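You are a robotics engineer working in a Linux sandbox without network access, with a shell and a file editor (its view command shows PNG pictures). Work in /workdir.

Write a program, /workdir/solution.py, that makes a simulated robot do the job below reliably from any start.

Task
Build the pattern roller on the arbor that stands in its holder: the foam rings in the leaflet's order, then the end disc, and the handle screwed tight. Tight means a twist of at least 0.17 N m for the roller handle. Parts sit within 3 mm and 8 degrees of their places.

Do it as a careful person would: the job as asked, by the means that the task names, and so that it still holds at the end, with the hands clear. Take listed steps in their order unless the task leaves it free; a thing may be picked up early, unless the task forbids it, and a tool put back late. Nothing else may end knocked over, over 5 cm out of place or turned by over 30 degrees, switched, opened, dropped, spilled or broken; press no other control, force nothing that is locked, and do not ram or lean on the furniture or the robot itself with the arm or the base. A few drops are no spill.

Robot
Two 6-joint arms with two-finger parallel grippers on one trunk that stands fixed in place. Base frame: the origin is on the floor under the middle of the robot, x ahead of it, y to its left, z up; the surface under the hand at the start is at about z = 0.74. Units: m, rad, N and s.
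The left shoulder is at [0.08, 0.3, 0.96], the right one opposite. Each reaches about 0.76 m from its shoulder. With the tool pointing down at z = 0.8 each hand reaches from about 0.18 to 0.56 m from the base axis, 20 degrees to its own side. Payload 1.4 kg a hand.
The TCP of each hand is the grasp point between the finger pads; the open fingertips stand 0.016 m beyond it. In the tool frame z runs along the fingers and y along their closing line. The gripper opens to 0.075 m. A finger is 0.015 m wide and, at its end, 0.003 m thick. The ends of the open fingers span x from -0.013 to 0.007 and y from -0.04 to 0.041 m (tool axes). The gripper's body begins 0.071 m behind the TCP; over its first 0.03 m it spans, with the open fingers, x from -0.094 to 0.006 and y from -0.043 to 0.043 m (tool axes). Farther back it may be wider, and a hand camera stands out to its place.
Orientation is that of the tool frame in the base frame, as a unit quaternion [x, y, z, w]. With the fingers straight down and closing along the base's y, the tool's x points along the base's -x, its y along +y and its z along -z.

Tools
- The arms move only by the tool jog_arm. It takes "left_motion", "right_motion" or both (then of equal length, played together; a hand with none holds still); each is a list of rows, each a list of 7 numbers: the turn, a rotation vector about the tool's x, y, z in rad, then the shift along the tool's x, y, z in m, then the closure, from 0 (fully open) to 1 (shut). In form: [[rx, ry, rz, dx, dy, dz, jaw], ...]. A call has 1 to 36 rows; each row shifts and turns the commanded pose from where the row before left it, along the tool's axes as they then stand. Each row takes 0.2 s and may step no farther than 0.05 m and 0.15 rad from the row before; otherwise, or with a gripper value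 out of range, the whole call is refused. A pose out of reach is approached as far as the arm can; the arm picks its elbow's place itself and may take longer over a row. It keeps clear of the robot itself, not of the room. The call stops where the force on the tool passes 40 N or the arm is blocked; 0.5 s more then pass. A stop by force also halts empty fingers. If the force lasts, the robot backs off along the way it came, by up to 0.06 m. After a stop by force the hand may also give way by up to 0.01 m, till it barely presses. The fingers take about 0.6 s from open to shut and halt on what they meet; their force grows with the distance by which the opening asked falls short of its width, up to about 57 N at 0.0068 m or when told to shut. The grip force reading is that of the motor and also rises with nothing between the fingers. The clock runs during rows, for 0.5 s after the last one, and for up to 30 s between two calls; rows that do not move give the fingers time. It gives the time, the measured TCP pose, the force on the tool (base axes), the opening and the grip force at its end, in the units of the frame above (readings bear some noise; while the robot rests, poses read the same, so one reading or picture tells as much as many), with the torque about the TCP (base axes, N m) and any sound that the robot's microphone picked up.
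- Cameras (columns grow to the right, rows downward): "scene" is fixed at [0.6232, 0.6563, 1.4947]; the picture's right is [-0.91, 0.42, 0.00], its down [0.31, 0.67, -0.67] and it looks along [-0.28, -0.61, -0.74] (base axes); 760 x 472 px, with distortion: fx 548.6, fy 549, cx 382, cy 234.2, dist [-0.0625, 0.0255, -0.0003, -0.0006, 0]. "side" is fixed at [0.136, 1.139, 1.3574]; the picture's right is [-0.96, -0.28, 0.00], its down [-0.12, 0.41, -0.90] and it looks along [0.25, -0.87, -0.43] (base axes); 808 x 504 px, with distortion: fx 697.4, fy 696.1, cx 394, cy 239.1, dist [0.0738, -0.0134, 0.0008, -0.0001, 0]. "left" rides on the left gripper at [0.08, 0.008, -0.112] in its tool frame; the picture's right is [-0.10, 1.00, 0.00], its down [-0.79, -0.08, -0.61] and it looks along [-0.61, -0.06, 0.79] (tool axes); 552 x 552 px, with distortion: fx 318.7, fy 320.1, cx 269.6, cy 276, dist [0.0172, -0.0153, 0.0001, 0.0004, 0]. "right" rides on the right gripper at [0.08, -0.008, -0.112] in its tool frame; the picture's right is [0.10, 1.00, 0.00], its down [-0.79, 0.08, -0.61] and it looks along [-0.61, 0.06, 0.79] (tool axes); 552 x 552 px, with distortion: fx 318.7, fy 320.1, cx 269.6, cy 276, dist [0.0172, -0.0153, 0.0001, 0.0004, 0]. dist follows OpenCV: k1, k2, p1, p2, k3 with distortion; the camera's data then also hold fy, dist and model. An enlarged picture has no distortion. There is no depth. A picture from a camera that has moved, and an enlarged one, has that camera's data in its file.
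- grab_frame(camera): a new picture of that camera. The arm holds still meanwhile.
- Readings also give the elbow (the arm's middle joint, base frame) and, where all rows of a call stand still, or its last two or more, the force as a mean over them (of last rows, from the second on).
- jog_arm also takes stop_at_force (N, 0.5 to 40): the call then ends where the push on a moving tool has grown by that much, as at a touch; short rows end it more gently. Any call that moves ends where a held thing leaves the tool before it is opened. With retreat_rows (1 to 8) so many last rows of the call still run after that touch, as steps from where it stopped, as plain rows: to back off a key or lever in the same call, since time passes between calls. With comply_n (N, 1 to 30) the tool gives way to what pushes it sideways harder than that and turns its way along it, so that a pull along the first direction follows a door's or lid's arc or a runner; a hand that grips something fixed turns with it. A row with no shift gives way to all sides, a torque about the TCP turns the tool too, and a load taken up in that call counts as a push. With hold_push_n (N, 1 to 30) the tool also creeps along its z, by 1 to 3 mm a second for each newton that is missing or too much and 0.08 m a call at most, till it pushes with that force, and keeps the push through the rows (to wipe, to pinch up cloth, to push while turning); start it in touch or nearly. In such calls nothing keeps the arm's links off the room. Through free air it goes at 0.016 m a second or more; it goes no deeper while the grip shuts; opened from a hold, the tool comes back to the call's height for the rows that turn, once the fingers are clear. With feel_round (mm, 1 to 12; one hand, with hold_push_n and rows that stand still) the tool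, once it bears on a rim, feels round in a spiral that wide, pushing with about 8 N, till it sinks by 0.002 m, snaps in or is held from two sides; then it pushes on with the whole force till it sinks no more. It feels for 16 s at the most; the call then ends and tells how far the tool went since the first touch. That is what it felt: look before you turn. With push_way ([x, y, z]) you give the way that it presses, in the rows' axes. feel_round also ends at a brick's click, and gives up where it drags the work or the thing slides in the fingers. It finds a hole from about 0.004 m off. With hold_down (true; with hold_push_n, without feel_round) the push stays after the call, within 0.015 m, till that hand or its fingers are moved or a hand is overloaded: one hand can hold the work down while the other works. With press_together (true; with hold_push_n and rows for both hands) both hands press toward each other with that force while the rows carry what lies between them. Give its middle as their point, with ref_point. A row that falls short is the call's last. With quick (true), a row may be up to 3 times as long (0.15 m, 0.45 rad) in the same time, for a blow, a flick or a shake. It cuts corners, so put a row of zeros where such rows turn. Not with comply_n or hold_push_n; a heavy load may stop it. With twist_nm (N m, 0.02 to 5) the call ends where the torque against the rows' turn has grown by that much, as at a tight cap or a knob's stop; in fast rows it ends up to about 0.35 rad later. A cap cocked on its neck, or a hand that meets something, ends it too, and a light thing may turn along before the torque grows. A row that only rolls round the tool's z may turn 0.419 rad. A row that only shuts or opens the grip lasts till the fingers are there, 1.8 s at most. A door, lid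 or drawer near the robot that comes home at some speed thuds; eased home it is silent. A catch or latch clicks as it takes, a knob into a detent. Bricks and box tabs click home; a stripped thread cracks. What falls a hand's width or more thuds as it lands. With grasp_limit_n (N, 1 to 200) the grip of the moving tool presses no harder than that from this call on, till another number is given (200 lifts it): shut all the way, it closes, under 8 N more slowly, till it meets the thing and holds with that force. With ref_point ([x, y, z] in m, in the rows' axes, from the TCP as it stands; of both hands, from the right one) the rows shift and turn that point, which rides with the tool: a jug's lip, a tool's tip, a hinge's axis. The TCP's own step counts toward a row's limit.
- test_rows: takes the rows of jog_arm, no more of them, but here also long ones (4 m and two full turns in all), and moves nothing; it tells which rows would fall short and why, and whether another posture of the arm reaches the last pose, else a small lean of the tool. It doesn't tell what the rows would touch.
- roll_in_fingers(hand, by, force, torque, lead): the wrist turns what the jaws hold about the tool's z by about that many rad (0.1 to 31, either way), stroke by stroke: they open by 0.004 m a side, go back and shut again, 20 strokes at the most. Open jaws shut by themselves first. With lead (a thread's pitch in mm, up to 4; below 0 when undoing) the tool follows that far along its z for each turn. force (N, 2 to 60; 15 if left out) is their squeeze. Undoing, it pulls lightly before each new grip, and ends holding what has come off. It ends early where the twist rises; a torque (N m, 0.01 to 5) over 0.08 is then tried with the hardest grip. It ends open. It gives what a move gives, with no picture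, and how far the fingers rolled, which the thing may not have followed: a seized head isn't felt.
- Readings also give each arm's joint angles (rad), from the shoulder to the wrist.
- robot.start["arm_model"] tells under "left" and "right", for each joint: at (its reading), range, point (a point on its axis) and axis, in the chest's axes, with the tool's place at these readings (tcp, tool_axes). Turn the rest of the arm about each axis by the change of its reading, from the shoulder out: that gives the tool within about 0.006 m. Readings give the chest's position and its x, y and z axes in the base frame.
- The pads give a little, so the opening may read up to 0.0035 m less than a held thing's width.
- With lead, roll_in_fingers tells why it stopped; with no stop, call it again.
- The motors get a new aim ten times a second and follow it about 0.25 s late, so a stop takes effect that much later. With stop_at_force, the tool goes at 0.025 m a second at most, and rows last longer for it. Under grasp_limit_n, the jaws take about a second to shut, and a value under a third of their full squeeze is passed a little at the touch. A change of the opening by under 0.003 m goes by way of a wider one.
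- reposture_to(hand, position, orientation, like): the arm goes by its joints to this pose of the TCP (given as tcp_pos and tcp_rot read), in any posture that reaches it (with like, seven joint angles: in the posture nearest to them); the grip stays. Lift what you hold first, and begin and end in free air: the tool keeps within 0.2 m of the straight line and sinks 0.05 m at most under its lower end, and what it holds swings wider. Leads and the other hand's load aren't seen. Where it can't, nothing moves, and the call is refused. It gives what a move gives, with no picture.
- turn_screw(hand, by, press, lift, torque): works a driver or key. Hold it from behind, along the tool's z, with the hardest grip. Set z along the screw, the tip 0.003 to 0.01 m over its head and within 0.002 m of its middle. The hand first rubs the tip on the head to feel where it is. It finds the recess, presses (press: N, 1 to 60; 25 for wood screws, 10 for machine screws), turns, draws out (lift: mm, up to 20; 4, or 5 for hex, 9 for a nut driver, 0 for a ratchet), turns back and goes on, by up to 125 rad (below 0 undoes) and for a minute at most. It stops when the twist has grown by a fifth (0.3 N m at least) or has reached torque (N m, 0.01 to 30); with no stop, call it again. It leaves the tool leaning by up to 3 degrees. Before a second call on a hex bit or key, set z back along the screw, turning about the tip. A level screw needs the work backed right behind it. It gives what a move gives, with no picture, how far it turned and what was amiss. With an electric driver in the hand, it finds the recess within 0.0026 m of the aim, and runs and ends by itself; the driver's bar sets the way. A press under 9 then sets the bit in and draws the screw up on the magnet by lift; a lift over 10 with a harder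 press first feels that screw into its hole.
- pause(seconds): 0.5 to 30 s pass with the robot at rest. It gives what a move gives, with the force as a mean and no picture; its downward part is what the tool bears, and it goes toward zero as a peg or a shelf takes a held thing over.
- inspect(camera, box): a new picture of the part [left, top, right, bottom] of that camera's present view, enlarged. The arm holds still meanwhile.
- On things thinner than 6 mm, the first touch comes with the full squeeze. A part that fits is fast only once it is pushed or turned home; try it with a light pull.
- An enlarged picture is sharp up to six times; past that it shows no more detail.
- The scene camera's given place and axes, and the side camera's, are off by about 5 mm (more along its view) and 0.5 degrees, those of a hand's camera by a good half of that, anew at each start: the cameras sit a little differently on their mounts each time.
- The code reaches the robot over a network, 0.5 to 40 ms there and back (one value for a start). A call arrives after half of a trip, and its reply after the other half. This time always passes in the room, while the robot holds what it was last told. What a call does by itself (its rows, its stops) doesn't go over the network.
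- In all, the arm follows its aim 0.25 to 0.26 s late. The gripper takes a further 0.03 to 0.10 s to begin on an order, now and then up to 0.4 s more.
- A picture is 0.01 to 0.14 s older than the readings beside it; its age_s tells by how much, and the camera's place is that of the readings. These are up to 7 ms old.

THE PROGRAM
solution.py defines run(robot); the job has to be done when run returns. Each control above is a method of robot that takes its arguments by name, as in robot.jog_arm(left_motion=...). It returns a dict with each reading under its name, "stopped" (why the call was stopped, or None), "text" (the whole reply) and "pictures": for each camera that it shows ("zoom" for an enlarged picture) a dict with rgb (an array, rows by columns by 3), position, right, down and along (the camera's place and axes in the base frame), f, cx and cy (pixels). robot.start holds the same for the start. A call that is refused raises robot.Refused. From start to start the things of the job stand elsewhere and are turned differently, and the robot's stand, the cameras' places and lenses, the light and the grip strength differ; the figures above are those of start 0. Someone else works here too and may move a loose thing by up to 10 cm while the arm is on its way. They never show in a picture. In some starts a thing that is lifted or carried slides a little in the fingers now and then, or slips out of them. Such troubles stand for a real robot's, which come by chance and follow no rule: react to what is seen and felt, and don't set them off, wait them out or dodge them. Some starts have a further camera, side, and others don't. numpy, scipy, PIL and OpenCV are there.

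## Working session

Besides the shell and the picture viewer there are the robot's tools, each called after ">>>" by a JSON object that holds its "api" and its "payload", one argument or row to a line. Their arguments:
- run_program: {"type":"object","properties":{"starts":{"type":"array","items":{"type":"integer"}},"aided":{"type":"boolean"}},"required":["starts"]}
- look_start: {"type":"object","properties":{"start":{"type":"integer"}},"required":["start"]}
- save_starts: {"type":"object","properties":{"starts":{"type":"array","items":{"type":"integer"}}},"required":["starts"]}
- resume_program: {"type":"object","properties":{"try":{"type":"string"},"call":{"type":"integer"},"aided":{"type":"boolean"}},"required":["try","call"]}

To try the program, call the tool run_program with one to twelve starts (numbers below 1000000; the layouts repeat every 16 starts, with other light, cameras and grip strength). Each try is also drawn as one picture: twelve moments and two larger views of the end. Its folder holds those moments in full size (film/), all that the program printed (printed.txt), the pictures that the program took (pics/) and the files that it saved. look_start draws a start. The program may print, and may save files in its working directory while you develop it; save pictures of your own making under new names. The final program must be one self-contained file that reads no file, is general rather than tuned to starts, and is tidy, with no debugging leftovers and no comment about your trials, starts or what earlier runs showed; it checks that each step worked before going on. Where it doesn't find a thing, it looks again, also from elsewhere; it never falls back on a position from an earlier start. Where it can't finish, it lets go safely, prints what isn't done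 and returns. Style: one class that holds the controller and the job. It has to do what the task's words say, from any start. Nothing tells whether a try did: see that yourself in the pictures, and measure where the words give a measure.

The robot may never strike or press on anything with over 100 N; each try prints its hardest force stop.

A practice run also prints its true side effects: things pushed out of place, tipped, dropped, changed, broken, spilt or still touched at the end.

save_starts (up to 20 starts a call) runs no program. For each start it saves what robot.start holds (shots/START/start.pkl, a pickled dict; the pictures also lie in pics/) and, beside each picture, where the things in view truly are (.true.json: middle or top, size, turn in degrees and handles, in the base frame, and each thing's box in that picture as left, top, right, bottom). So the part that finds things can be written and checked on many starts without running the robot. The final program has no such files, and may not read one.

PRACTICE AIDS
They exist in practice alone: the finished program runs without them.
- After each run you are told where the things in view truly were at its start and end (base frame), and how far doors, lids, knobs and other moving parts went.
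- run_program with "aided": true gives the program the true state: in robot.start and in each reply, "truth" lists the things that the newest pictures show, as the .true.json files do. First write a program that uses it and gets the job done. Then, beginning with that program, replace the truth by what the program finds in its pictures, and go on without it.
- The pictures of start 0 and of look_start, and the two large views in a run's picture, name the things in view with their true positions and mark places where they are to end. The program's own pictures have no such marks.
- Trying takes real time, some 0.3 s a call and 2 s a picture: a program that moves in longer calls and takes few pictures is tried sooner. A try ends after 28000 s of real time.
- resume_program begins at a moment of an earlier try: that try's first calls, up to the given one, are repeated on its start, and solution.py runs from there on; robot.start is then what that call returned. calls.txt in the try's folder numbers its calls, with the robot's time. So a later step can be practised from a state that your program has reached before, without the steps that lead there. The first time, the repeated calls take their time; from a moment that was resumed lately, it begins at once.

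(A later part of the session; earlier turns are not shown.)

```bash
cd /workdir; head -3 runs/010*/calls.txt; grep -v "obs left.*True\|travel\|shut" runs/011*/log.txt | sed 's/  */ /g' | cut -c1-200 | head -120
```

```text
1 26.9 s jog_arm
2 29.9 s jog_arm
3 29.9 s grab_frame
[247] first F [-0.3, -0.5, -0.2] T [-0.03, -0.06, 0.05] w 0.0237 14.8 yaw 86.2 [([0.462, 0.099, 0.967], 115.0, 1), ([0.461, 0.1, 0.847], -91.0, 1)]
[247] let_go rel [ 0.3 -1.1 0.0] [ -1.5 -2.6 197.6] F [-0.3, -0.5, -0.2] [-0.03, -0.06, 0.05] w 0.0237 14.8
[248] TRUE handle [0.46, 0.1, 0.967] 116.0 0 [0.937, 0.997] est [467.6 100.0 937.5] 55.6
[248] open F [0.9, -0.38, 0.13] T [0.03, 0.06, 0.04] w 0.0477 0.1 yaw 86.1 [([0.46, 0.1, 0.967], 116.0, 0), ([0.46, 0.1, 0.847], -91.0, 0)]
[250] stroke 0 gap 4.49 off 0.1
[253] turned F [-3.3, -0.6, 0.6] T [-0.1, 0.05, 0.06] w 0.0237 15.5 yaw 86.3 [([0.459, 0.1, 0.967], -4.0, 0), ([0.46, 0.1, 0.847], -93.0, 0)]
[256] stroke 1 gap 4.09 off -1.0
[258] turned F [-0.2, 0.3, 0.6] T [-0.03, 0.05, 0.09] w 0.0237 15.5 yaw 86.9 [([0.459, 0.099, 0.967], -122.0, 0), ([0.46, 0.1, 0.847], -92.0, 0)]
[261] stroke 2 gap 3.73 off -1.0
[263] turned F [2.6, 0.3, 0.8] T [0.03, 0.05, 0.05] w 0.0237 15.3 yaw 88.3 [([0.46, 0.1, 0.966], 119.0, 0), ([0.46, 0.1, 0.847], -93.0, 0)]
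[266] stroke 3 gap 3.30 off -1.1
[268] turned F [-2.5, 0.2, -0.8] T [-0.04, 0.03, 0.01] w 0.0237 15.3 yaw 89.1 [([0.459, 0.1, 0.966], 0.0, 0), ([0.46, 0.1, 0.847], -92.0, 0)]
[271] stroke 4 gap 2.86 off -1.5
[274] turned F [-2.8, -0.3, 0.5] T [-0.05, 0.01, 0.0] w 0.0237 15.5 yaw 90.7 [([0.459, 0.1, 0.965], -119.0, 0), ([0.46, 0.1, 0.847], -93.0, 0)]
[277] stroke 5 gap 2.19 off -0.7
[279] turned F [-3.3, -0.5, -0.7] T [-0.1, 0.04, 0.07] w 0.0237 15.5 yaw 91.3 [([0.459, 0.1, 0.965], 122.0, 0), ([0.46, 0.1, 0.847], -93.0, 0)]
[282] stroke 6 gap 1.79 off -1.2
[287] turned F [-3.2, 0.7, 0.0] T [-0.03, -0.01, 0.08] w 0.0237 10.3 yaw 92.6 [([0.459, 0.099, 0.964], 3.0, 0), ([0.46, 0.1, 0.847], -92.0, 0)]
[290] stroke 7 gap 1.34 off -0.8
[292] turned F [-2.7, -0.9, -0.1] T [-0.07, 0.03, 0.01] w 0.0237 15.5 yaw 93.2 [([0.459, 0.1, 0.964], -116.0, 0), ([0.46, 0.1, 0.847], -93.0, 0)]
[295] stroke 8 gap 0.84 off -1.0
[297] turned F [4.5, -0.7, 2.2] T [-0.02, 0.06, -0.01] w 0.0237 14.9 yaw 94.3 [([0.46, 0.099, 0.964], 125.0, 0), ([0.46, 0.1, 0.847], -92.0, 0)]
[300] stroke 9 gap 0.46 off -0.9
[304] turned F [1.8, -3.3, 2.1] T [-0.03, 0.05, 0.07] w 0.0231 57.0 yaw -150.3 [([0.46, 0.099, 0.964], 119.0, 0), ([0.46, 0.1, 0.847], -92.0, 0)]
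[305] turned F [1.9, -1.8, 1.4] T [-0.02, 0.09, 0.07] w 0.0231 56.9 yaw -156.6 [([0.459, 0.099, 0.964], 113.0, 0), ([0.46, 0.1, 0.847], -92.0, 0)]
[306] turned F [-0.6, 0.4, 1.3] T [0.01, 0.03, 0.08] w 0.0231 57.3 yaw -162.6 [([0.459, 0.099, 0.964], 107.0, 0), ([0.46, 0.099, 0.847], -92.0, 0)]
[307] turned F [-0.8, 0.8, -0.6] T [-0.01, 0.1, 0.12] w 0.0231 57.4 yaw -168.5 [([0.46, 0.099, 0.964], 101.0, 0), ([0.46, 0.1, 0.847], -92.0, 0)]
[308] turned F [0.0, -0.4, 0.2] T [-0.02, 0.1, 0.02] w 0.0231 56.9 yaw -174.7 [([0.459, 0.099, 0.964], 95.0, 0), ([0.46, 0.1, 0.847], -92.0, 0)]
[309] turned F [-2.3, 1.3, -0.1] T [0.01, 0.05, 0.09] w 0.0231 57.3 yaw 179.2 [([0.459, 0.099, 0.964], 89.0, 0), ([0.459, 0.1, 0.847], -92.0, 0)]
[310] turned F [2.1, -1.5, 2.0] T [0.05, 0.14, 0.02] w 0.0231 56.6 yaw 173.2 [([0.459, 0.099, 0.964], 83.0, 0), ([0.46, 0.1, 0.847], -92.0, 0)]
[311] turned F [-0.2, 0.5, -0.3] T [0.02, 0.13, 0.08] w 0.0231 56.8 yaw 167.5 [([0.459, 0.099, 0.963], 77.0, 0), ([0.46, 0.1, 0.847], -92.0, 0)]
[312] turned F [-0.8, 0.7, -0.2] T [-0.03, 0.08, 0.02] w 0.0231 57.1 yaw 161.3 [([0.459, 0.099, 0.963], 71.0, 0), ([0.459, 0.1, 0.847], -92.0, 0)]
[313] turned F [1.9, -1.9, 1.8] T [0.08, 0.13, 0.07] w 0.0231 57.0 yaw 155.5 [([0.459, 0.099, 0.963], 65.0, 0), ([0.46, 0.1, 0.847], -92.0, 0)]
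[314] turned F [2.5, -0.5, 1.7] T [0.01, 0.17, 0.03] w 0.0231 57.3 yaw 149.5 [([0.46, 0.099, 0.963], 59.0, 0), ([0.46, 0.1, 0.847], -92.0, 0)]
[315] turned F [0.5, -1.1, 1.3] T [0.05, 0.15, 0.01] w 0.0231 56.5 yaw 143.5 [([0.459, 0.1, 0.963], 53.0, 0), ([0.46, 0.1, 0.847], -92.0, 0)]
[316] turned F [0.2, 0.1, 0.3] T [0.05, 0.09, 0.02] w 0.0231 56.8 yaw 137.8 [([0.46, 0.1, 0.963], 47.0, 0), ([0.46, 0.1, 0.847], -92.0, 0)]
[317] turned F [1.5, -0.9, 2.8] T [0.09, 0.14, 0.04] w 0.0231 56.8 yaw 131.8 [([0.459, 0.1, 0.963], 41.0, 0), ([0.46, 0.1, 0.847], -92.0, 0)]
[318] turned F [0.3, -0.2, 0.2] T [0.12, 0.09, 0.07] w 0.0231 57.1 yaw 125.9 [([0.459, 0.1, 0.963], 35.0, 0), ([0.46, 0.1, 0.847], -93.0, 0)]
[319] turned F [-0.5, 0.4, 0.6] T [0.09, 0.05, 0.03] w 0.0231 57.2 yaw 119.9 [([0.46, 0.1, 0.963], 30.0, 0), ([0.46, 0.1, 0.847], -93.0, 0)]
[320] turned F [-2.5, -0.4, 0.1] T [-0.03, 0.03, 0.1] w 0.0231 56.7 yaw 114.2 [([0.46, 0.1, 0.963], 24.0, 0), ([0.46, 0.1, 0.847], -93.0, 0)]
[321] turned F [1.2, 0.3, 0.8] T [0.03, 0.07, 0.03] w 0.0231 56.8 yaw 108.0 [([0.46, 0.1, 0.963], 18.0, 0), ([0.46, 0.1, 0.847], -93.0, 0)]
[322] turned F [-1.3, -0.9, 0.1] T [0.08, 0.04, 0.08] w 0.0231 56.8 yaw 102.2 [([0.46, 0.1, 0.963], 12.0, 0), ([0.46, 0.1, 0.847], -93.0, 0)]
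[323] turned F [-1.3, -0.2, 0.5] T [0.06, 0.02, 0.04] w 0.0231 57.5 yaw 95.8 [([0.46, 0.1, 0.963], 5.0, 0), ([0.46, 0.1, 0.847], -93.0, 0)]
[326] stroke 10 gap 0.09 off -0.6
[329] turned F [1.8, -2.7, 1.9] T [0.03, 0.05, 0.05] w 0.0231 56.8 yaw -150.1 [([0.459, 0.1, 0.963], -1.0, 0), ([0.46, 0.1, 0.847], -92.0, 0)]
[330] turned F [-2.5, 1.9, -0.1] T [0.01, -0.02, 0.02] w 0.0231 56.9 yaw -156.2 [([0.459, 0.1, 0.963], -7.0, 0), ([0.459, 0.1, 0.847], -92.0, 0)]
[331] turned F [2.9, -2.4, 0.1] T [0.03, 0.04, 0.06] w 0.0231 56.8 yaw -162.1 [([0.459, 0.1, 0.963], -12.0, 0), ([0.46, 0.1, 0.847], -92.0, 0)]
[332] turned F [0.7, -0.3, 1.3] T [-0.02, 0.07, 0.07] w 0.0231 56.9 yaw -168.3 [([0.46, 0.1, 0.963], -18.0, 0), ([0.46, 0.1, 0.847], -93.0, 0)]
[333] turned F [0.8, -1.5, 0.3] T [0.07, 0.11, 0.03] w 0.0231 56.7 yaw -174.3 [([0.459, 0.1, 0.963], -25.0, 0), ([0.46, 0.1, 0.847], -93.0, 0)]
[334] turned F [2.2, -1.1, 0.0] T [0.03, 0.13, -0.01] w 0.0231 56.8 yaw 179.8 [([0.459, 0.1, 0.963], -30.0, 0), ([0.46, 0.1, 0.847], -93.0, 0)]
[335] turned F [1.1, 0.1, 1.0] T [0.01, 0.02, 0.02] w 0.0231 56.8 yaw 173.7 [([0.459, 0.1, 0.963], -37.0, 0), ([0.46, 0.1, 0.847], -93.0, 0)]
[336] turned F [0.3, -1.1, 0.0] T [0.07, 0.11, 0.11] w 0.0231 57.6 yaw 168.0 [([0.459, 0.1, 0.963], -42.0, 0), ([0.46, 0.1, 0.847], -92.0, 0)]
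[337] turned F [-0.6, 0.4, 0.0] T [0.05, 0.13, 0.08] w 0.0231 56.4 yaw 162.0 [([0.459, 0.1, 0.963], -48.0, 0), ([0.46, 0.1, 0.847], -93.0, 0)]
[338] turned F [-0.7, 0.7, 0.4] T [-0.01, 0.04, 0.07] w 0.0231 57.0 yaw 155.9 [([0.459, 0.1, 0.963], -54.0, 0), ([0.46, 0.1, 0.847], -93.0, 0)]
[339] turned F [0.3, 0.2, 1.0] T [0.01, 0.07, 0.06] w 0.0231 56.8 yaw 149.9 [([0.46, 0.1, 0.963], -60.0, 0), ([0.46, 0.1, 0.847], -93.0, 0)]
[340] turned F [-2.2, 0.6, 0.2] T [-0.06, -0.02, 0.05] w 0.0231 56.5 yaw 144.3 [([0.46, 0.1, 0.963], -66.0, 0), ([0.46, 0.1, 0.847], -93.0, 0)]
[341] turned F [-1.5, 0.1, -0.4] T [-0.03, -0.11, 0.07] w 0.0231 56.7 yaw 138.2 [([0.46, 0.1, 0.963], -72.0, 0), ([0.46, 0.1, 0.847], -93.0, 0)]
[342] turned F [-1.5, -0.2, 0.2] T [-0.05, -0.01, 0.08] w 0.0231 57.3 yaw 132.3 [([0.46, 0.1, 0.963], -78.0, 0), ([0.46, 0.1, 0.847], -93.0, 0)]
[343] turned F [1.1, -1.0, 0.0] T [0.06, 0.03, 0.07] w 0.0231 57.2 yaw 126.1 [([0.46, 0.1, 0.963], -84.0, 0), ([0.46, 0.1, 0.847], -93.0, 0)]
[344] turned F [-1.7, 0.5, 0.4] T [0.03, 0.04, 0.0] w 0.0231 57.0 yaw 120.3 [([0.46, 0.1, 0.963], -90.0, 0), ([0.46, 0.1, 0.847], -93.0, 0)]
[345] turned F [-1.3, -0.2, -0.4] T [-0.01, 0.03, 0.12] w 0.0231 57.5 yaw 114.4 [([0.46, 0.1, 0.963], -96.0, 0), ([0.46, 0.1, 0.847], -93.0, 0)]
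[346] turned F [-1.7, 0.0, 0.3] T [-0.08, 0.04, 0.09] w 0.0231 56.8 yaw 108.3 [([0.459, 0.1, 0.963], -102.0, 0), ([0.46, 0.1, 0.847], -93.0, 0)]
[347] turned F [-2.2, 0.1, 0.0] T [-0.04, 0.06, 0.03] w 0.0231 57.0 yaw 102.2 [([0.46, 0.1, 0.963], -108.0, 0), ([0.46, 0.1, 0.847], -93.0, 0)]
[348] turned F [-0.7, 0.4, -0.5] T [0.0, 0.03, 0.05] w 0.0231 57.4 yaw 96.3 [([0.46, 0.1, 0.963], -114.0, 0), ([0.46, 0.1, 0.847], -93.0, 0)]
[351] stroke 11 gap -0.23 off -0.9
[354] turned F [1.6, -1.8, 1.5] T [0.03, -0.07, 0.08] w 0.0231 57.2 yaw -148.7 [([0.46, 0.1, 0.963], -119.0, 0), ([0.46, 0.1, 0.847], -93.0, 0)]
[355] turned F [0.6, -2.1, 0.6] T [-0.02, -0.06, 0.09] w 0.0231 57.1 yaw -154.3 [([0.46, 0.1, 0.963], -125.0, 0), ([0.46, 0.1, 0.847], -93.0, 0)]
[356] turned F [0.5, -0.9, 0.6] T [-0.06, -0.03, 0.1] w 0.0231 56.9 yaw -160.3 [([0.46, 0.1, 0.963], -131.0, 0), ([0.46, 0.1, 0.847], -93.0, 0)]
[357] turned F [-0.9, -0.6, 0.9] T [-0.1, 0.06, 0.15] w 0.0231 56.9 yaw -166.5 [([0.46, 0.1, 0.963], -137.0, 0), ([0.46, 0.1, 0.847], -93.0, 0)]
[358] turned F [-1.9, 0.5, 0.1] T [-0.02, -0.07, 0.19] w 0.0231 56.4 yaw -172.3 [([0.46, 0.1, 0.963], -143.0, 0), ([0.46, 0.1, 0.847], -93.0, 0)]
[359] turned F [0.9, -2.2, 1.4] T [-0.07, -0.05, 0.27] w 0.0231 56.8 yaw -177.9 [([0.46, 0.1, 0.963], -148.0, 0), ([0.46, 0.1, 0.847], -93.0, 0)]
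[360] turned F [-2.2, 0.8, 0.4] T [-0.05, -0.05, 0.19] w 0.0231 56.6 yaw 176.0 [([0.46, 0.1, 0.963], -154.0, 0), ([0.46, 0.1, 0.847], -93.0, 0)]
[361] turned F [-0.1, -0.2, 0.0] T [-0.03, -0.03, 0.27] w 0.0231 57.2 yaw 170.1 [([0.46, 0.1, 0.963], -160.0, 0), ([0.46, 0.1, 0.847], -93.0, 0)]
[362] turned F [-1.7, -0.7, 0.5] T [-0.03, -0.19, 0.36] w 0.0231 57.0 yaw 164.5 [([0.461, 0.1, 0.963], -166.0, 0), ([0.46, 0.1, 0.847], -93.0, 0)]
[363] turned F [-1.7, -0.5, -0.4] T [0.0, -0.19, 0.35] w 0.0231 57.2 yaw 158.8 [([0.46, 0.1, 0.963], -171.0, 0), ([0.46, 0.1, 0.847], -94.0, 0)]
[364] turned F [0.2, -1.6, 2.3] T [-0.07, -0.29, 0.42] w 0.0231 56.8 yaw 153.4 [([0.461, 0.1, 0.963], -177.0, 0), ([0.46, 0.1, 0.847], -94.0, 0)]
[365] turned F [-1.9, -0.3, 0.2] T [-0.06, -0.25, 0.55] w 0.0231 56.9 yaw 147.7 [([0.461, 0.1, 0.963], 178.0, 0), ([0.46, 0.1, 0.847], -94.0, 0)]
[366] turned F [-3.5, -0.7, 0.9] T [-0.02, -0.38, 0.59] w 0.0231 57.6 yaw 142.0 [([0.461, 0.1, 0.963], 172.0, 0), ([0.46, 0.1, 0.847], -94.0, 0)]
[367] turned F [-0.8, -1.6, -0.1] T [0.1, -0.19, 0.71] w 0.0233 56.8 yaw 136.6 [([0.46, 0.1, 0.963], 167.0, 0), ([0.46, 0.1, 0.847], -94.0, 0)]
[368] turned F [-2.8, -1.4, 0.6] T [0.12, -0.29, 0.8] w 0.0233 57.0 yaw 131.2 [([0.461, 0.1, 0.963], 162.0, 0), ([0.46, 0.1, 0.847], -94.0, 0)]
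[369] turned F [-0.3, -2.8, 0.9] T [0.21, -0.26, 0.83] w 0.0233 57.1 yaw 125.5 [([0.461, 0.101, 0.963], 157.0, 0), ([0.46, 0.1, 0.847], -94.0, 0)]
[370] turned F [-3.6, -2.0, -0.4] T [0.23, -0.23, 0.95] w 0.0235 56.8 yaw 120.0 [([0.46, 0.101, 0.963], 152.0, 0), ([0.46, 0.1, 0.847], -94.0, 0)]
[371] turned F [-2.7, -3.0, 0.6] T [0.29, -0.23, 1.14] w 0.0237 57.1 yaw 114.5 [([0.46, 0.101, 0.963], 148.0, 0), ([0.46, 0.1, 0.847], -95.0, 0)]
[372] turned F [1.2, -2.7, 1.8] T [0.4, -0.25, 1.12] w 0.0241 56.7 yaw 108.6 [([0.461, 0.101, 0.963], 144.0, 0), ([0.46, 0.1, 0.847], -95.0, 0)]
[373] turned F [-3.1, -3.1, -0.2] T [0.43, -0.37, 1.16] w 0.0248 57.3 yaw 102.2 [([0.461, 0.101, 0.963], 143.0, 0), ([0.46, 0.1, 0.847], -95.0, 0)]
[376] stroke 12 gap -0.24 off -19.6
```

```bash
cd /workdir && ls && wc -l src/*.py && cat src/a_head.py
```

```text
__pycache__
build.py
cal1.py
cal2.py
cal3.py
col1.py
core.py
dev.py
draw.py
geo1.py
kin.py
mont.py
pics
pnp0.py
rp.py
runs
shots
solution.py
src
start0
sub.py
t1.py
t2.py
t_fing.py
t_geo.py
t_lag.py
t_lag2.py
t_scene.py
tmp
vis.py
x1.py
x2.py
x3.py
xlib.py
  174 src/a_head.py
  166 src/b_est.py
  282 src/c_see.py
  252 src/d_move.py
   88 src/e_survey.py
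  213 src/f_job.py
 1175 total
"""Builds the pattern roller: seven foam rings, the end disc and the handle, screwed tight.

One Kalman filter holds the errors of the arms and cameras and the pose of every part. It is fed by
fitting the parts' edges to pictures. Poses are 4 x 4 matrices; a small change of a pose is six
numbers, the turn and then the shift. A part's frame lies in the middle of its underside.
"""
import functools
import itertools
from types import SimpleNamespace as Record

import cv2
import numpy as np
from numpy.linalg import inv, norm, solve
from scipy.spatial import ConvexHull
from scipy.spatial.transform import Rotation

HANDS = ("left", "right")
JOINTS = [0, 1, 3, 4, 5, 6]
UP = np.array([0.0, 0.0, 1.0])
TABLE = 0.74

LEAFLET = ("dotted", "ribbed", "diamond", "striped", "diamond", "ribbed", "dotted")
HUES = {"dotted": (189, 24, 0.35), "ribbed": (46, 13, 0.58), "diamond": (334, 22, 0.35), "striped": (262, 24, 0.3)}
RING_HEIGHT, DISC_HEIGHT, HANDLE_HEIGHT = 0.016, 0.010, 0.060
FLANGE, SHAFT_TOP, STUD_TOP = 0.071, 0.182, 0.208
PITCH = 0.00125
POSTS = {"ring": [(0.024, RING_HEIGHT)], "disc": [(0.02, DISC_HEIGHT)], "handle": [(0.014, HANDLE_HEIGHT)],
         "holder": [(0.05, 0.007), (0.026, FLANGE)], "arbor": [(0.01, STUD_TOP)]}
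ARBOR_PLAY = np.array([0.004, 0.004, 0.012, 0.0003, 0.0003, 0.0002])
CLUTTER_HEIGHT = 0.06

PLATFORM = np.array([[0.0, 0.0, 0.865], [0.185, 0.46, 0.032]])
DRAG = np.array([[0.006, 0.025, 0.016, 0.021, 0.012, 0.013], [-0.006, -0.031, -0.021, -0.021, -0.012, -0.013]])
SCATTER = np.array([0.0015, 0.002, 0.005, 0.003, 0.0015, 0.003])
SLACK = np.array([0.002, 0.0015, 0.0015, 0.0025, 0.003, 0.0035])
SLACK_TRAVEL = np.array([0.02, 0.3, 0.3, 0.3, 0.03, 0.03])
STRETCH = np.array([-9, -9, 0.42, -9, -9, -9])
FINGER_CORNER = np.array([0.0056, 0, 0.016])
FINGER_BALLS = np.array([[x, r, z, r + 0.001] for z, back, r in (
    (0.014, -0.007, 0.002), (0.004, -0.016, 0.003), (-0.008, -0.027, 0.004), (-0.022, -0.04, 0.006),
    (-0.04, -0.056, 0.01), (-0.058, -0.08, 0.014)) for x in np.linspace(back + r, 0.006 - r, 4)])

TILTS = (10, 15, 20, 25, 30, 34, 38, 41, 44, 47, 50, 53)
GRIP_HEIGHT = {"disc": 0.002, "handle": 0.018}
OPENING = {"disc": 0.06, "handle": 0.048}
HOVER = 0.06
PALM_DEPTH = 0.075
DETOUR = 1.5
SQUEEZE = 15

CELL = 0.004
GRID = np.stack(np.meshgrid(np.arange(0.05, 0.9, CELL), np.arange(-0.9, 0.9, CELL), [TABLE], indexing="ij"), -1)[:, :, 0]


def turn(vector):
    return Rotation.from_rotvec(vector).as_matrix()


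def frame(position=(0, 0, 0), rotation=np.eye(3)):
    position = np.asarray(position, float)
    pose = np.zeros(np.broadcast_shapes(position.shape[:-1], rotation.shape[:-2]) + (4, 4))
    pose[..., :3, :3], pose[..., :3, 3], pose[..., 3, 3] = rotation, position, 1
    return pose


def upright(position, yaw):
    return frame(position, turn(np.multiply.outer(yaw, UP)))


def nudge(pose, change):
    return frame(pose[..., :3, 3] + change[..., 3:], turn(change[..., :3]) @ pose[..., :3, :3])


def shifted(pose, shift):
    return frame(pose[..., :3, 3] + shift, pose[..., :3, :3])


def difference(pose, base):
    """The change that nudges base into pose."""
    rotation = pose[..., :3, :3] @ np.swapaxes(base[..., :3, :3], -1, -2)
    return np.concatenate([Rotation.from_matrix(rotation).as_rotvec(), pose[..., :3, 3] - base[..., :3, 3]], -1)


def carry(pose, points):
    return points @ np.swapaxes(pose[..., :3, :3], -1, -2) + pose[..., None, :3, 3]


def unit(vectors):
    return vectors / np.maximum(norm(vectors, axis=-1, keepdims=True), 1e-12)


def wrap(angle, period=2 * np.pi):
    return (angle + period / 2) % period - period / 2


def yaw_of(pose):
    return np.arctan2(pose[..., 1, 0], pose[..., 0, 0])


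def attitude(heading, tilt):
    """The tool's axes with the closing line level and the fingers tilted from straight down toward the heading."""
    return turn(np.multiply.outer(heading, UP)) @ turn(np.multiply.outer(np.pi - tilt, [0, 1, 0]))


def closure(width):
    return float(np.clip(1 - width / 0.075, 0, 1))


def lathe(sides, *profile, phase=0.0):
    """Corners of regular polygons round z, one for each (half width, height) of the profile."""
    angles = (np.arange(sides) + 0.5) * 2 * np.pi / sides + phase
    grow = 1 / np.cos(np.pi / sides) if sides < 12 else 1.001
    return np.array([[r * grow * np.cos(a), r * grow * np.sin(a), z] for r, z in profile for a in angles])


def edge_samples(start, end, face_a, face_b):
    """Rows of point, direction and the normals of the two faces, about one for each millimetre."""
    count = max(1, round(norm(end - start) / 0.001))
    return [np.r_[start + (end - start) * (i + 0.5) / count, unit(end - start), face_a, face_b] for i in range(count)]


def shape(solids, hole=None, core=(), keep=None):
    """A model made of convex solids. core: points that show its colour; keep: picks the edges to use."""
    planes, balls, rows = [], [], []
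    for corners in solids:
        hull = ConvexHull(corners)
        planes.append(np.unique(hull.equations.round(7), axis=0))
        balls.append(np.r_[corners.mean(0), norm(corners - corners.mean(0), axis=1).max()])
        for a, k in np.ndindex(hull.neighbors.shape):
            b = hull.neighbors[a, k]
            if a < b and hull.equations[a, :3] @ hull.equations[b, :3] < 0.9999:
                ends = corners[np.delete(hull.simplices[a], k)]
                rows += edge_samples(*ends, hull.equations[a, :3], hull.equations[b, :3])
    for rim, face in hole or ():
        for start, end in zip(rim, np.roll(rim, 1, 0)):
            rows += edge_samples(start, end, face, face / 2)
    rows = np.array(rows)
    return Record(planes=planes, balls=np.array(balls), edges=rows[keep(rows)] if keep else rows,
                  core=np.array(core, float).reshape(-1, 3))


def ring_shape(*bulge):
    return shape([lathe(48, (0.0225, 0), *bulge, (0.0225, RING_HEIGHT))],
                 [(lathe(4, (0.00735, RING_HEIGHT)), UP), (lathe(4, (0.00735, 0)), -UP)],
                 lathe(16, (0.018, 0.011)), lambda rows: abs(rows[:, 5]) < 0.5)


def part_shapes():
    return {
        **dict.fromkeys(HUES, ring_shape()),
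        "ribbed": ring_shape((0.0238, 0.0011), (0.0238, RING_HEIGHT - 0.0011)),
        "disc": shape([lathe(48, (0.02, 0), (0.02, DISC_HEIGHT))],
                      [(lathe(36, (0.0045, DISC_HEIGHT)), UP), (lathe(36, (0.0045, 0)), -UP)],
                      lathe(16, (0.015, 0.006))),
        "handle": shape([lathe(6, (0.01, 0), (0.012, 0.002), (0.012, 0.058), (0.01, HANDLE_HEIGHT))],
                        [(lathe(36, (0.004, 0)), -UP)], lathe(6, (0.007, 0.008), (0.007, 0.03), (0.007, 0.052))),
        "holder": shape([lathe(4, (0.04, 0), (0.04, 0.006)), lathe(6, (0.0222, 0.006), (0.0222, 0.048)),
                         lathe(6, (0.012, 0.048), (0.012, 0.066)), lathe(48, (0.02, 0.066), (0.02, FLANGE))],
                        core=np.r_[lathe(4, (0.026, 0.006)), lathe(12, (0.035, 0.006))]),
        "arbor": shape([lathe(4, (0.007, FLANGE), (0.007, SHAFT_TOP - 0.003), (0.004, SHAFT_TOP)),
                        lathe(24, (0.00395, SHAFT_TOP), (0.00395, STUD_TOP - 0.0015), (0.003, STUD_TOP))]),
    }


@functools.cache
def finger_shape(width):
    """Both fingers at this opening, in the tool's frame. The outline of their tips serves as edges."""
    cuts = [np.array([[x, width / 2 + y, z] for x in (back, 0.0056) for y in (inner, outer)])
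            for z, back, inner, outer in ((0.0159, -0.0057, 0.0004, 0.0033), (-0.013, -0.031, 0.001, 0.0085),
                                          (-0.068, -0.08, 0.003, 0.032))]
    return shape([np.r_[cuts[i], cuts[i + 1]] * [1, side, 1] for i in (0, 1) for side in (-1, 1)],
                 keep=lambda rows: (rows[:, 2] > -0.012) & ((rows[:, 0] < 0.0055) | (abs(rows[:, 1]) > width / 2 + 0.0012)))
```

```bash
cd /workdir && cat src/b_est.py
```

```text
class RollerBuilder:
    """The controller and the job."""

    def __init__(self, robot):
        self.robot = robot
        self.random = np.random.default_rng(0)
        self.shapes = part_shapes()
        self.x, self.cov, self.slots = np.zeros(0), np.zeros((0, 0)), {}
        self.things, self.arms = {}, {}
        self.lenses = {name: self.lens(picture) for name, picture in robot.start["pictures"].items()}
        self.fixed_cameras = [name for name in ("scene", "side") if name in self.lenses]
        for name in self.fixed_cameras:
            self.add_state(name, [0.012] * 3 + [0.008] * 3)
        for hand in HANDS:
            self.add_arm(hand)
        for name in ("holder", "arbor", "disc", "handle"):
            self.add_thing(name, name, self.shapes[name])
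        self.rings = [f"{kind} ring {LEAFLET[:i].count(kind) + 1}" for i, kind in enumerate(LEAFLET)]
        for name, kind in zip(self.rings, LEAFLET):
            self.add_thing(name, kind, self.shapes[kind])
        self.parts, self.stack = self.rings + ["disc", "handle"], []
        self.bare, self.room = np.zeros(GRID.shape[:2], np.uint8), np.zeros(GRID.shape[:2])
        self.reply = robot.start

    # ----- what is known: the filter -----

    def add_state(self, name, spread):
        self.slots[name] = np.arange(len(self.x), len(self.x) + len(spread))
        self.x = np.r_[self.x, np.zeros(len(spread))]
        self.cov = np.diag(np.r_[np.diag(self.cov), np.square(spread)])

    def add_thing(self, name, kind, model, parent=None, pose=None):
        self.things[name] = Record(kind=kind, shape=model, parent=parent, pose=pose, moves=0)
        self.add_state(name, np.zeros(6))

    def add_arm(self, hand):
        start = self.robot.start
        model = start["arm_model"][hand]
        chest = frame(start["chest position"], np.array(start["chest axes"], float).T)
        tool = chest @ frame(model["tcp"], Rotation.from_matrix(np.array(model["tool_axes"]).T).as_matrix())
        angles = np.array(model["at"])[JOINTS]
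        self.arms[hand] = Record(
            zero=angles, limits=np.array(model["range"])[JOINTS], tool=tool,
            points=carry(chest, np.array(model["point"])[JOINTS]),
            axes=unit(np.array(model["axis"])[JOINTS] @ chest[:3, :3].T),
            mount=inv(tool) @ self.lenses[hand].pose, q=angles, aim=angles, jaw=0.0,
            width=start[hand + "_gripper_width"], held=None, drag=DRAG.copy(), rest=None)
        self.add_state(hand + " offsets", [0.015, 0.03, 0.03, 0.05, 0.05, 0.05])
        self.add_state(hand + " sag", [0, 0.04, 0.04, 0.03, 0.03, 0])
        self.add_state(hand + " slack", SLACK)
        self.add_state(hand + " base", [0.01] * 3 + [0.012] * 3)
        self.add_state(hand + " eye", [0.007] * 3 + [0.004] * 3)
        self.add_thing(hand + " fingers", "fingers", finger_shape(0.075), hand, np.eye(4))
        self.arms[hand].body = self.body_of(self.arms[hand])

    def links(self, hand, q):
        """For joint angles (or many sets of them): how each link has moved since the start."""
        arm = self.arms[hand]
        q = np.asarray(q)
        rotations = turn(((q - arm.zero)[..., None] * arm.axes).reshape(-1, 3)).reshape(q.shape + (3, 3))
        steps = frame(arm.points - (rotations @ arm.points[..., None])[..., 0], rotations)
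        for joint in range(1, 6):
            steps[..., joint, :, :] = steps[..., joint - 1, :, :] @ steps[..., joint, :, :]
        return steps

    def forward(self, hand, q):
        """The tool's pose as the motors reckon it, and its change per joint angle."""
        arm, links = self.arms[hand], self.links(hand, q)
        tool = links[..., 5, :, :] @ arm.tool
        axes = (links[..., :3, :3] @ arm.axes[..., None])[..., 0]
        points = (links[..., :3, :3] @ arm.points[..., None])[..., 0] + links[..., :3, 3]
        return tool, np.swapaxes(np.concatenate([axes, np.cross(axes, tool[..., None, :3, 3] - points)], -1), -1, -2)

    def tool(self, hand, q=None, x=None):
        """The tool's true pose at the joint readings q."""
        q = self.arms[hand].q if q is None else q
        x = self.x if x is None else x
        offsets, sag, slack, base = (x[..., self.slots[f"{hand} {name}"]] for name in ("offsets", "sag", "slack", "base"))
        levers = self.forward(hand, q)[1][..., 5, :]
        foot = frame(self.arms[hand].points[0])
        return nudge(foot, base) @ inv(foot) @ self.forward(hand, q + offsets + slack + sag * levers)[0]

    def pose(self, name, x=None):
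        x = self.x if x is None else x
        if name is None:
            return np.eye(4)
        if name in HANDS:
            return self.tool(name, x=x)
        thing = self.things[name]
        return self.pose(thing.parent, x) @ nudge(thing.pose, x[..., self.slots[name]])

    def relative(self, name, base, x=None):
        return inv(self.pose(base, x)) @ self.pose(name, x)

    def eye(self, camera, x=None):
        x = self.x if x is None else x
        if camera in HANDS:
            return self.tool(camera, x=x) @ nudge(self.arms[camera].mount, x[..., self.slots[camera + " eye"]])
        return nudge(self.lenses[camera].pose, x[..., self.slots[camera]])

    def linearise(self, function, x=None):
        """A pose that depends on the state, and its change per state variable."""
        x = self.x if x is None else x
        poses = function(x + 1e-6 * np.eye(len(x) + 1, len(x), -1))
        return poses[0], difference(poses[1:], poses[0]).T / 1e-6

    def doubt(self, name, base):
        slope = self.linearise(lambda x: self.relative(name, base, x))[1]
        return np.sqrt(np.abs(np.diag(slope @ self.cov @ slope.T)))

    def correct(self, function, seen, weight, pull=np.zeros(6)):
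        """Kalman update: the pose function(x) was seen as given, with this information matrix."""
        x = self.x
        for _ in range(3):
            pose, slope = self.linearise(function, x)
            gain = self.cov @ slope.T @ inv(np.eye(6) + weight @ slope @ self.cov @ slope.T)
            x = self.x + gain @ (weight @ (difference(seen, pose) + slope @ (x - self.x)) + pull)
        cov = self.cov - gain @ weight @ slope @ self.cov
        self.x, self.cov = x, (cov + cov.T) / 2

    def loosen(self, name, spread):
        slot = self.slots[name]
        self.cov[slot, slot] += np.square(spread)

    def assume(self, name, parent, pose, spread=np.zeros(6)):
        """Drops what was known of a thing and takes it to be at this pose (None: unknown)."""
        thing, slot = self.things[name], self.slots[name]
        thing.parent, thing.pose = parent, pose
        self.x[slot], self.cov[slot], self.cov[:, slot] = 0, 0, 0
        self.loosen(name, spread)

    def hand_over(self, name, parent):
        """From now on the thing moves with this parent."""
        pose, slope = self.linearise(lambda x: self.relative(name, parent, x))
        change = np.eye(len(self.x))
        change[self.slots[name]] = slope
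        cov = change @ self.cov @ change.T
        self.assume(name, parent, pose)
        self.cov = cov

    def known(self):
        return [name for name, thing in self.things.items() if thing.pose is not None]

    @staticmethod
    def body_of(arm):
        """Balls that cover the arm at its start: the link of each, its middle and its radius."""
        shoulder, elbow, wrist = arm.points[1:4]
        bend = elbow + 0.25 * (wrist - elbow) + 0.04 * unit(np.cross(wrist - elbow, arm.axes[2]))
        rows = [[1, *point, 0.04] for point in np.linspace(shoulder, elbow, 8)]
        rows += [[2, *point, 0.04] for point in np.r_[[elbow], np.linspace(bend, wrist, 7)]]
        rows += [[3, *point, 0.04] for point in (arm.points[4] - 0.015 * arm.tool[:3, 0], (wrist + arm.points[4]) / 2)]
        hand = [[-0.044, 0, z, 0.034] for z in (-0.185, -0.15, -0.115)]
        hand += [[x, y, -0.08, 0.017] for x in np.linspace(-0.08, -0.008, 4) for y in np.linspace(-0.05, 0.05, 5)]
        hand += [[x, arm.mount[1, 3], -0.122, 0.009] for x in np.linspace(-0.005, 0.065, 6)]
        hand += [[0.088, arm.mount[1, 3], -0.122, 0.018]]
        hand = np.array(hand)
        return np.r_[rows, np.c_[np.full(len(hand), 5), carry(arm.tool, hand[:, :3]), hand[:, 3]]]

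    def body(self, hand, q):
        """The middles of the arm's balls at the joint readings q."""
        arm = self.arms[hand]
        links = self.links(hand, q)
        links[..., 5, :, :] = self.tool(hand, q) @ inv(arm.tool)
        links = links[..., arm.body[:, 0].astype(int), :, :]
        return (links[..., :3, :3] @ arm.body[:, 1:4, None])[..., 0] + links[..., :3, 3]
```

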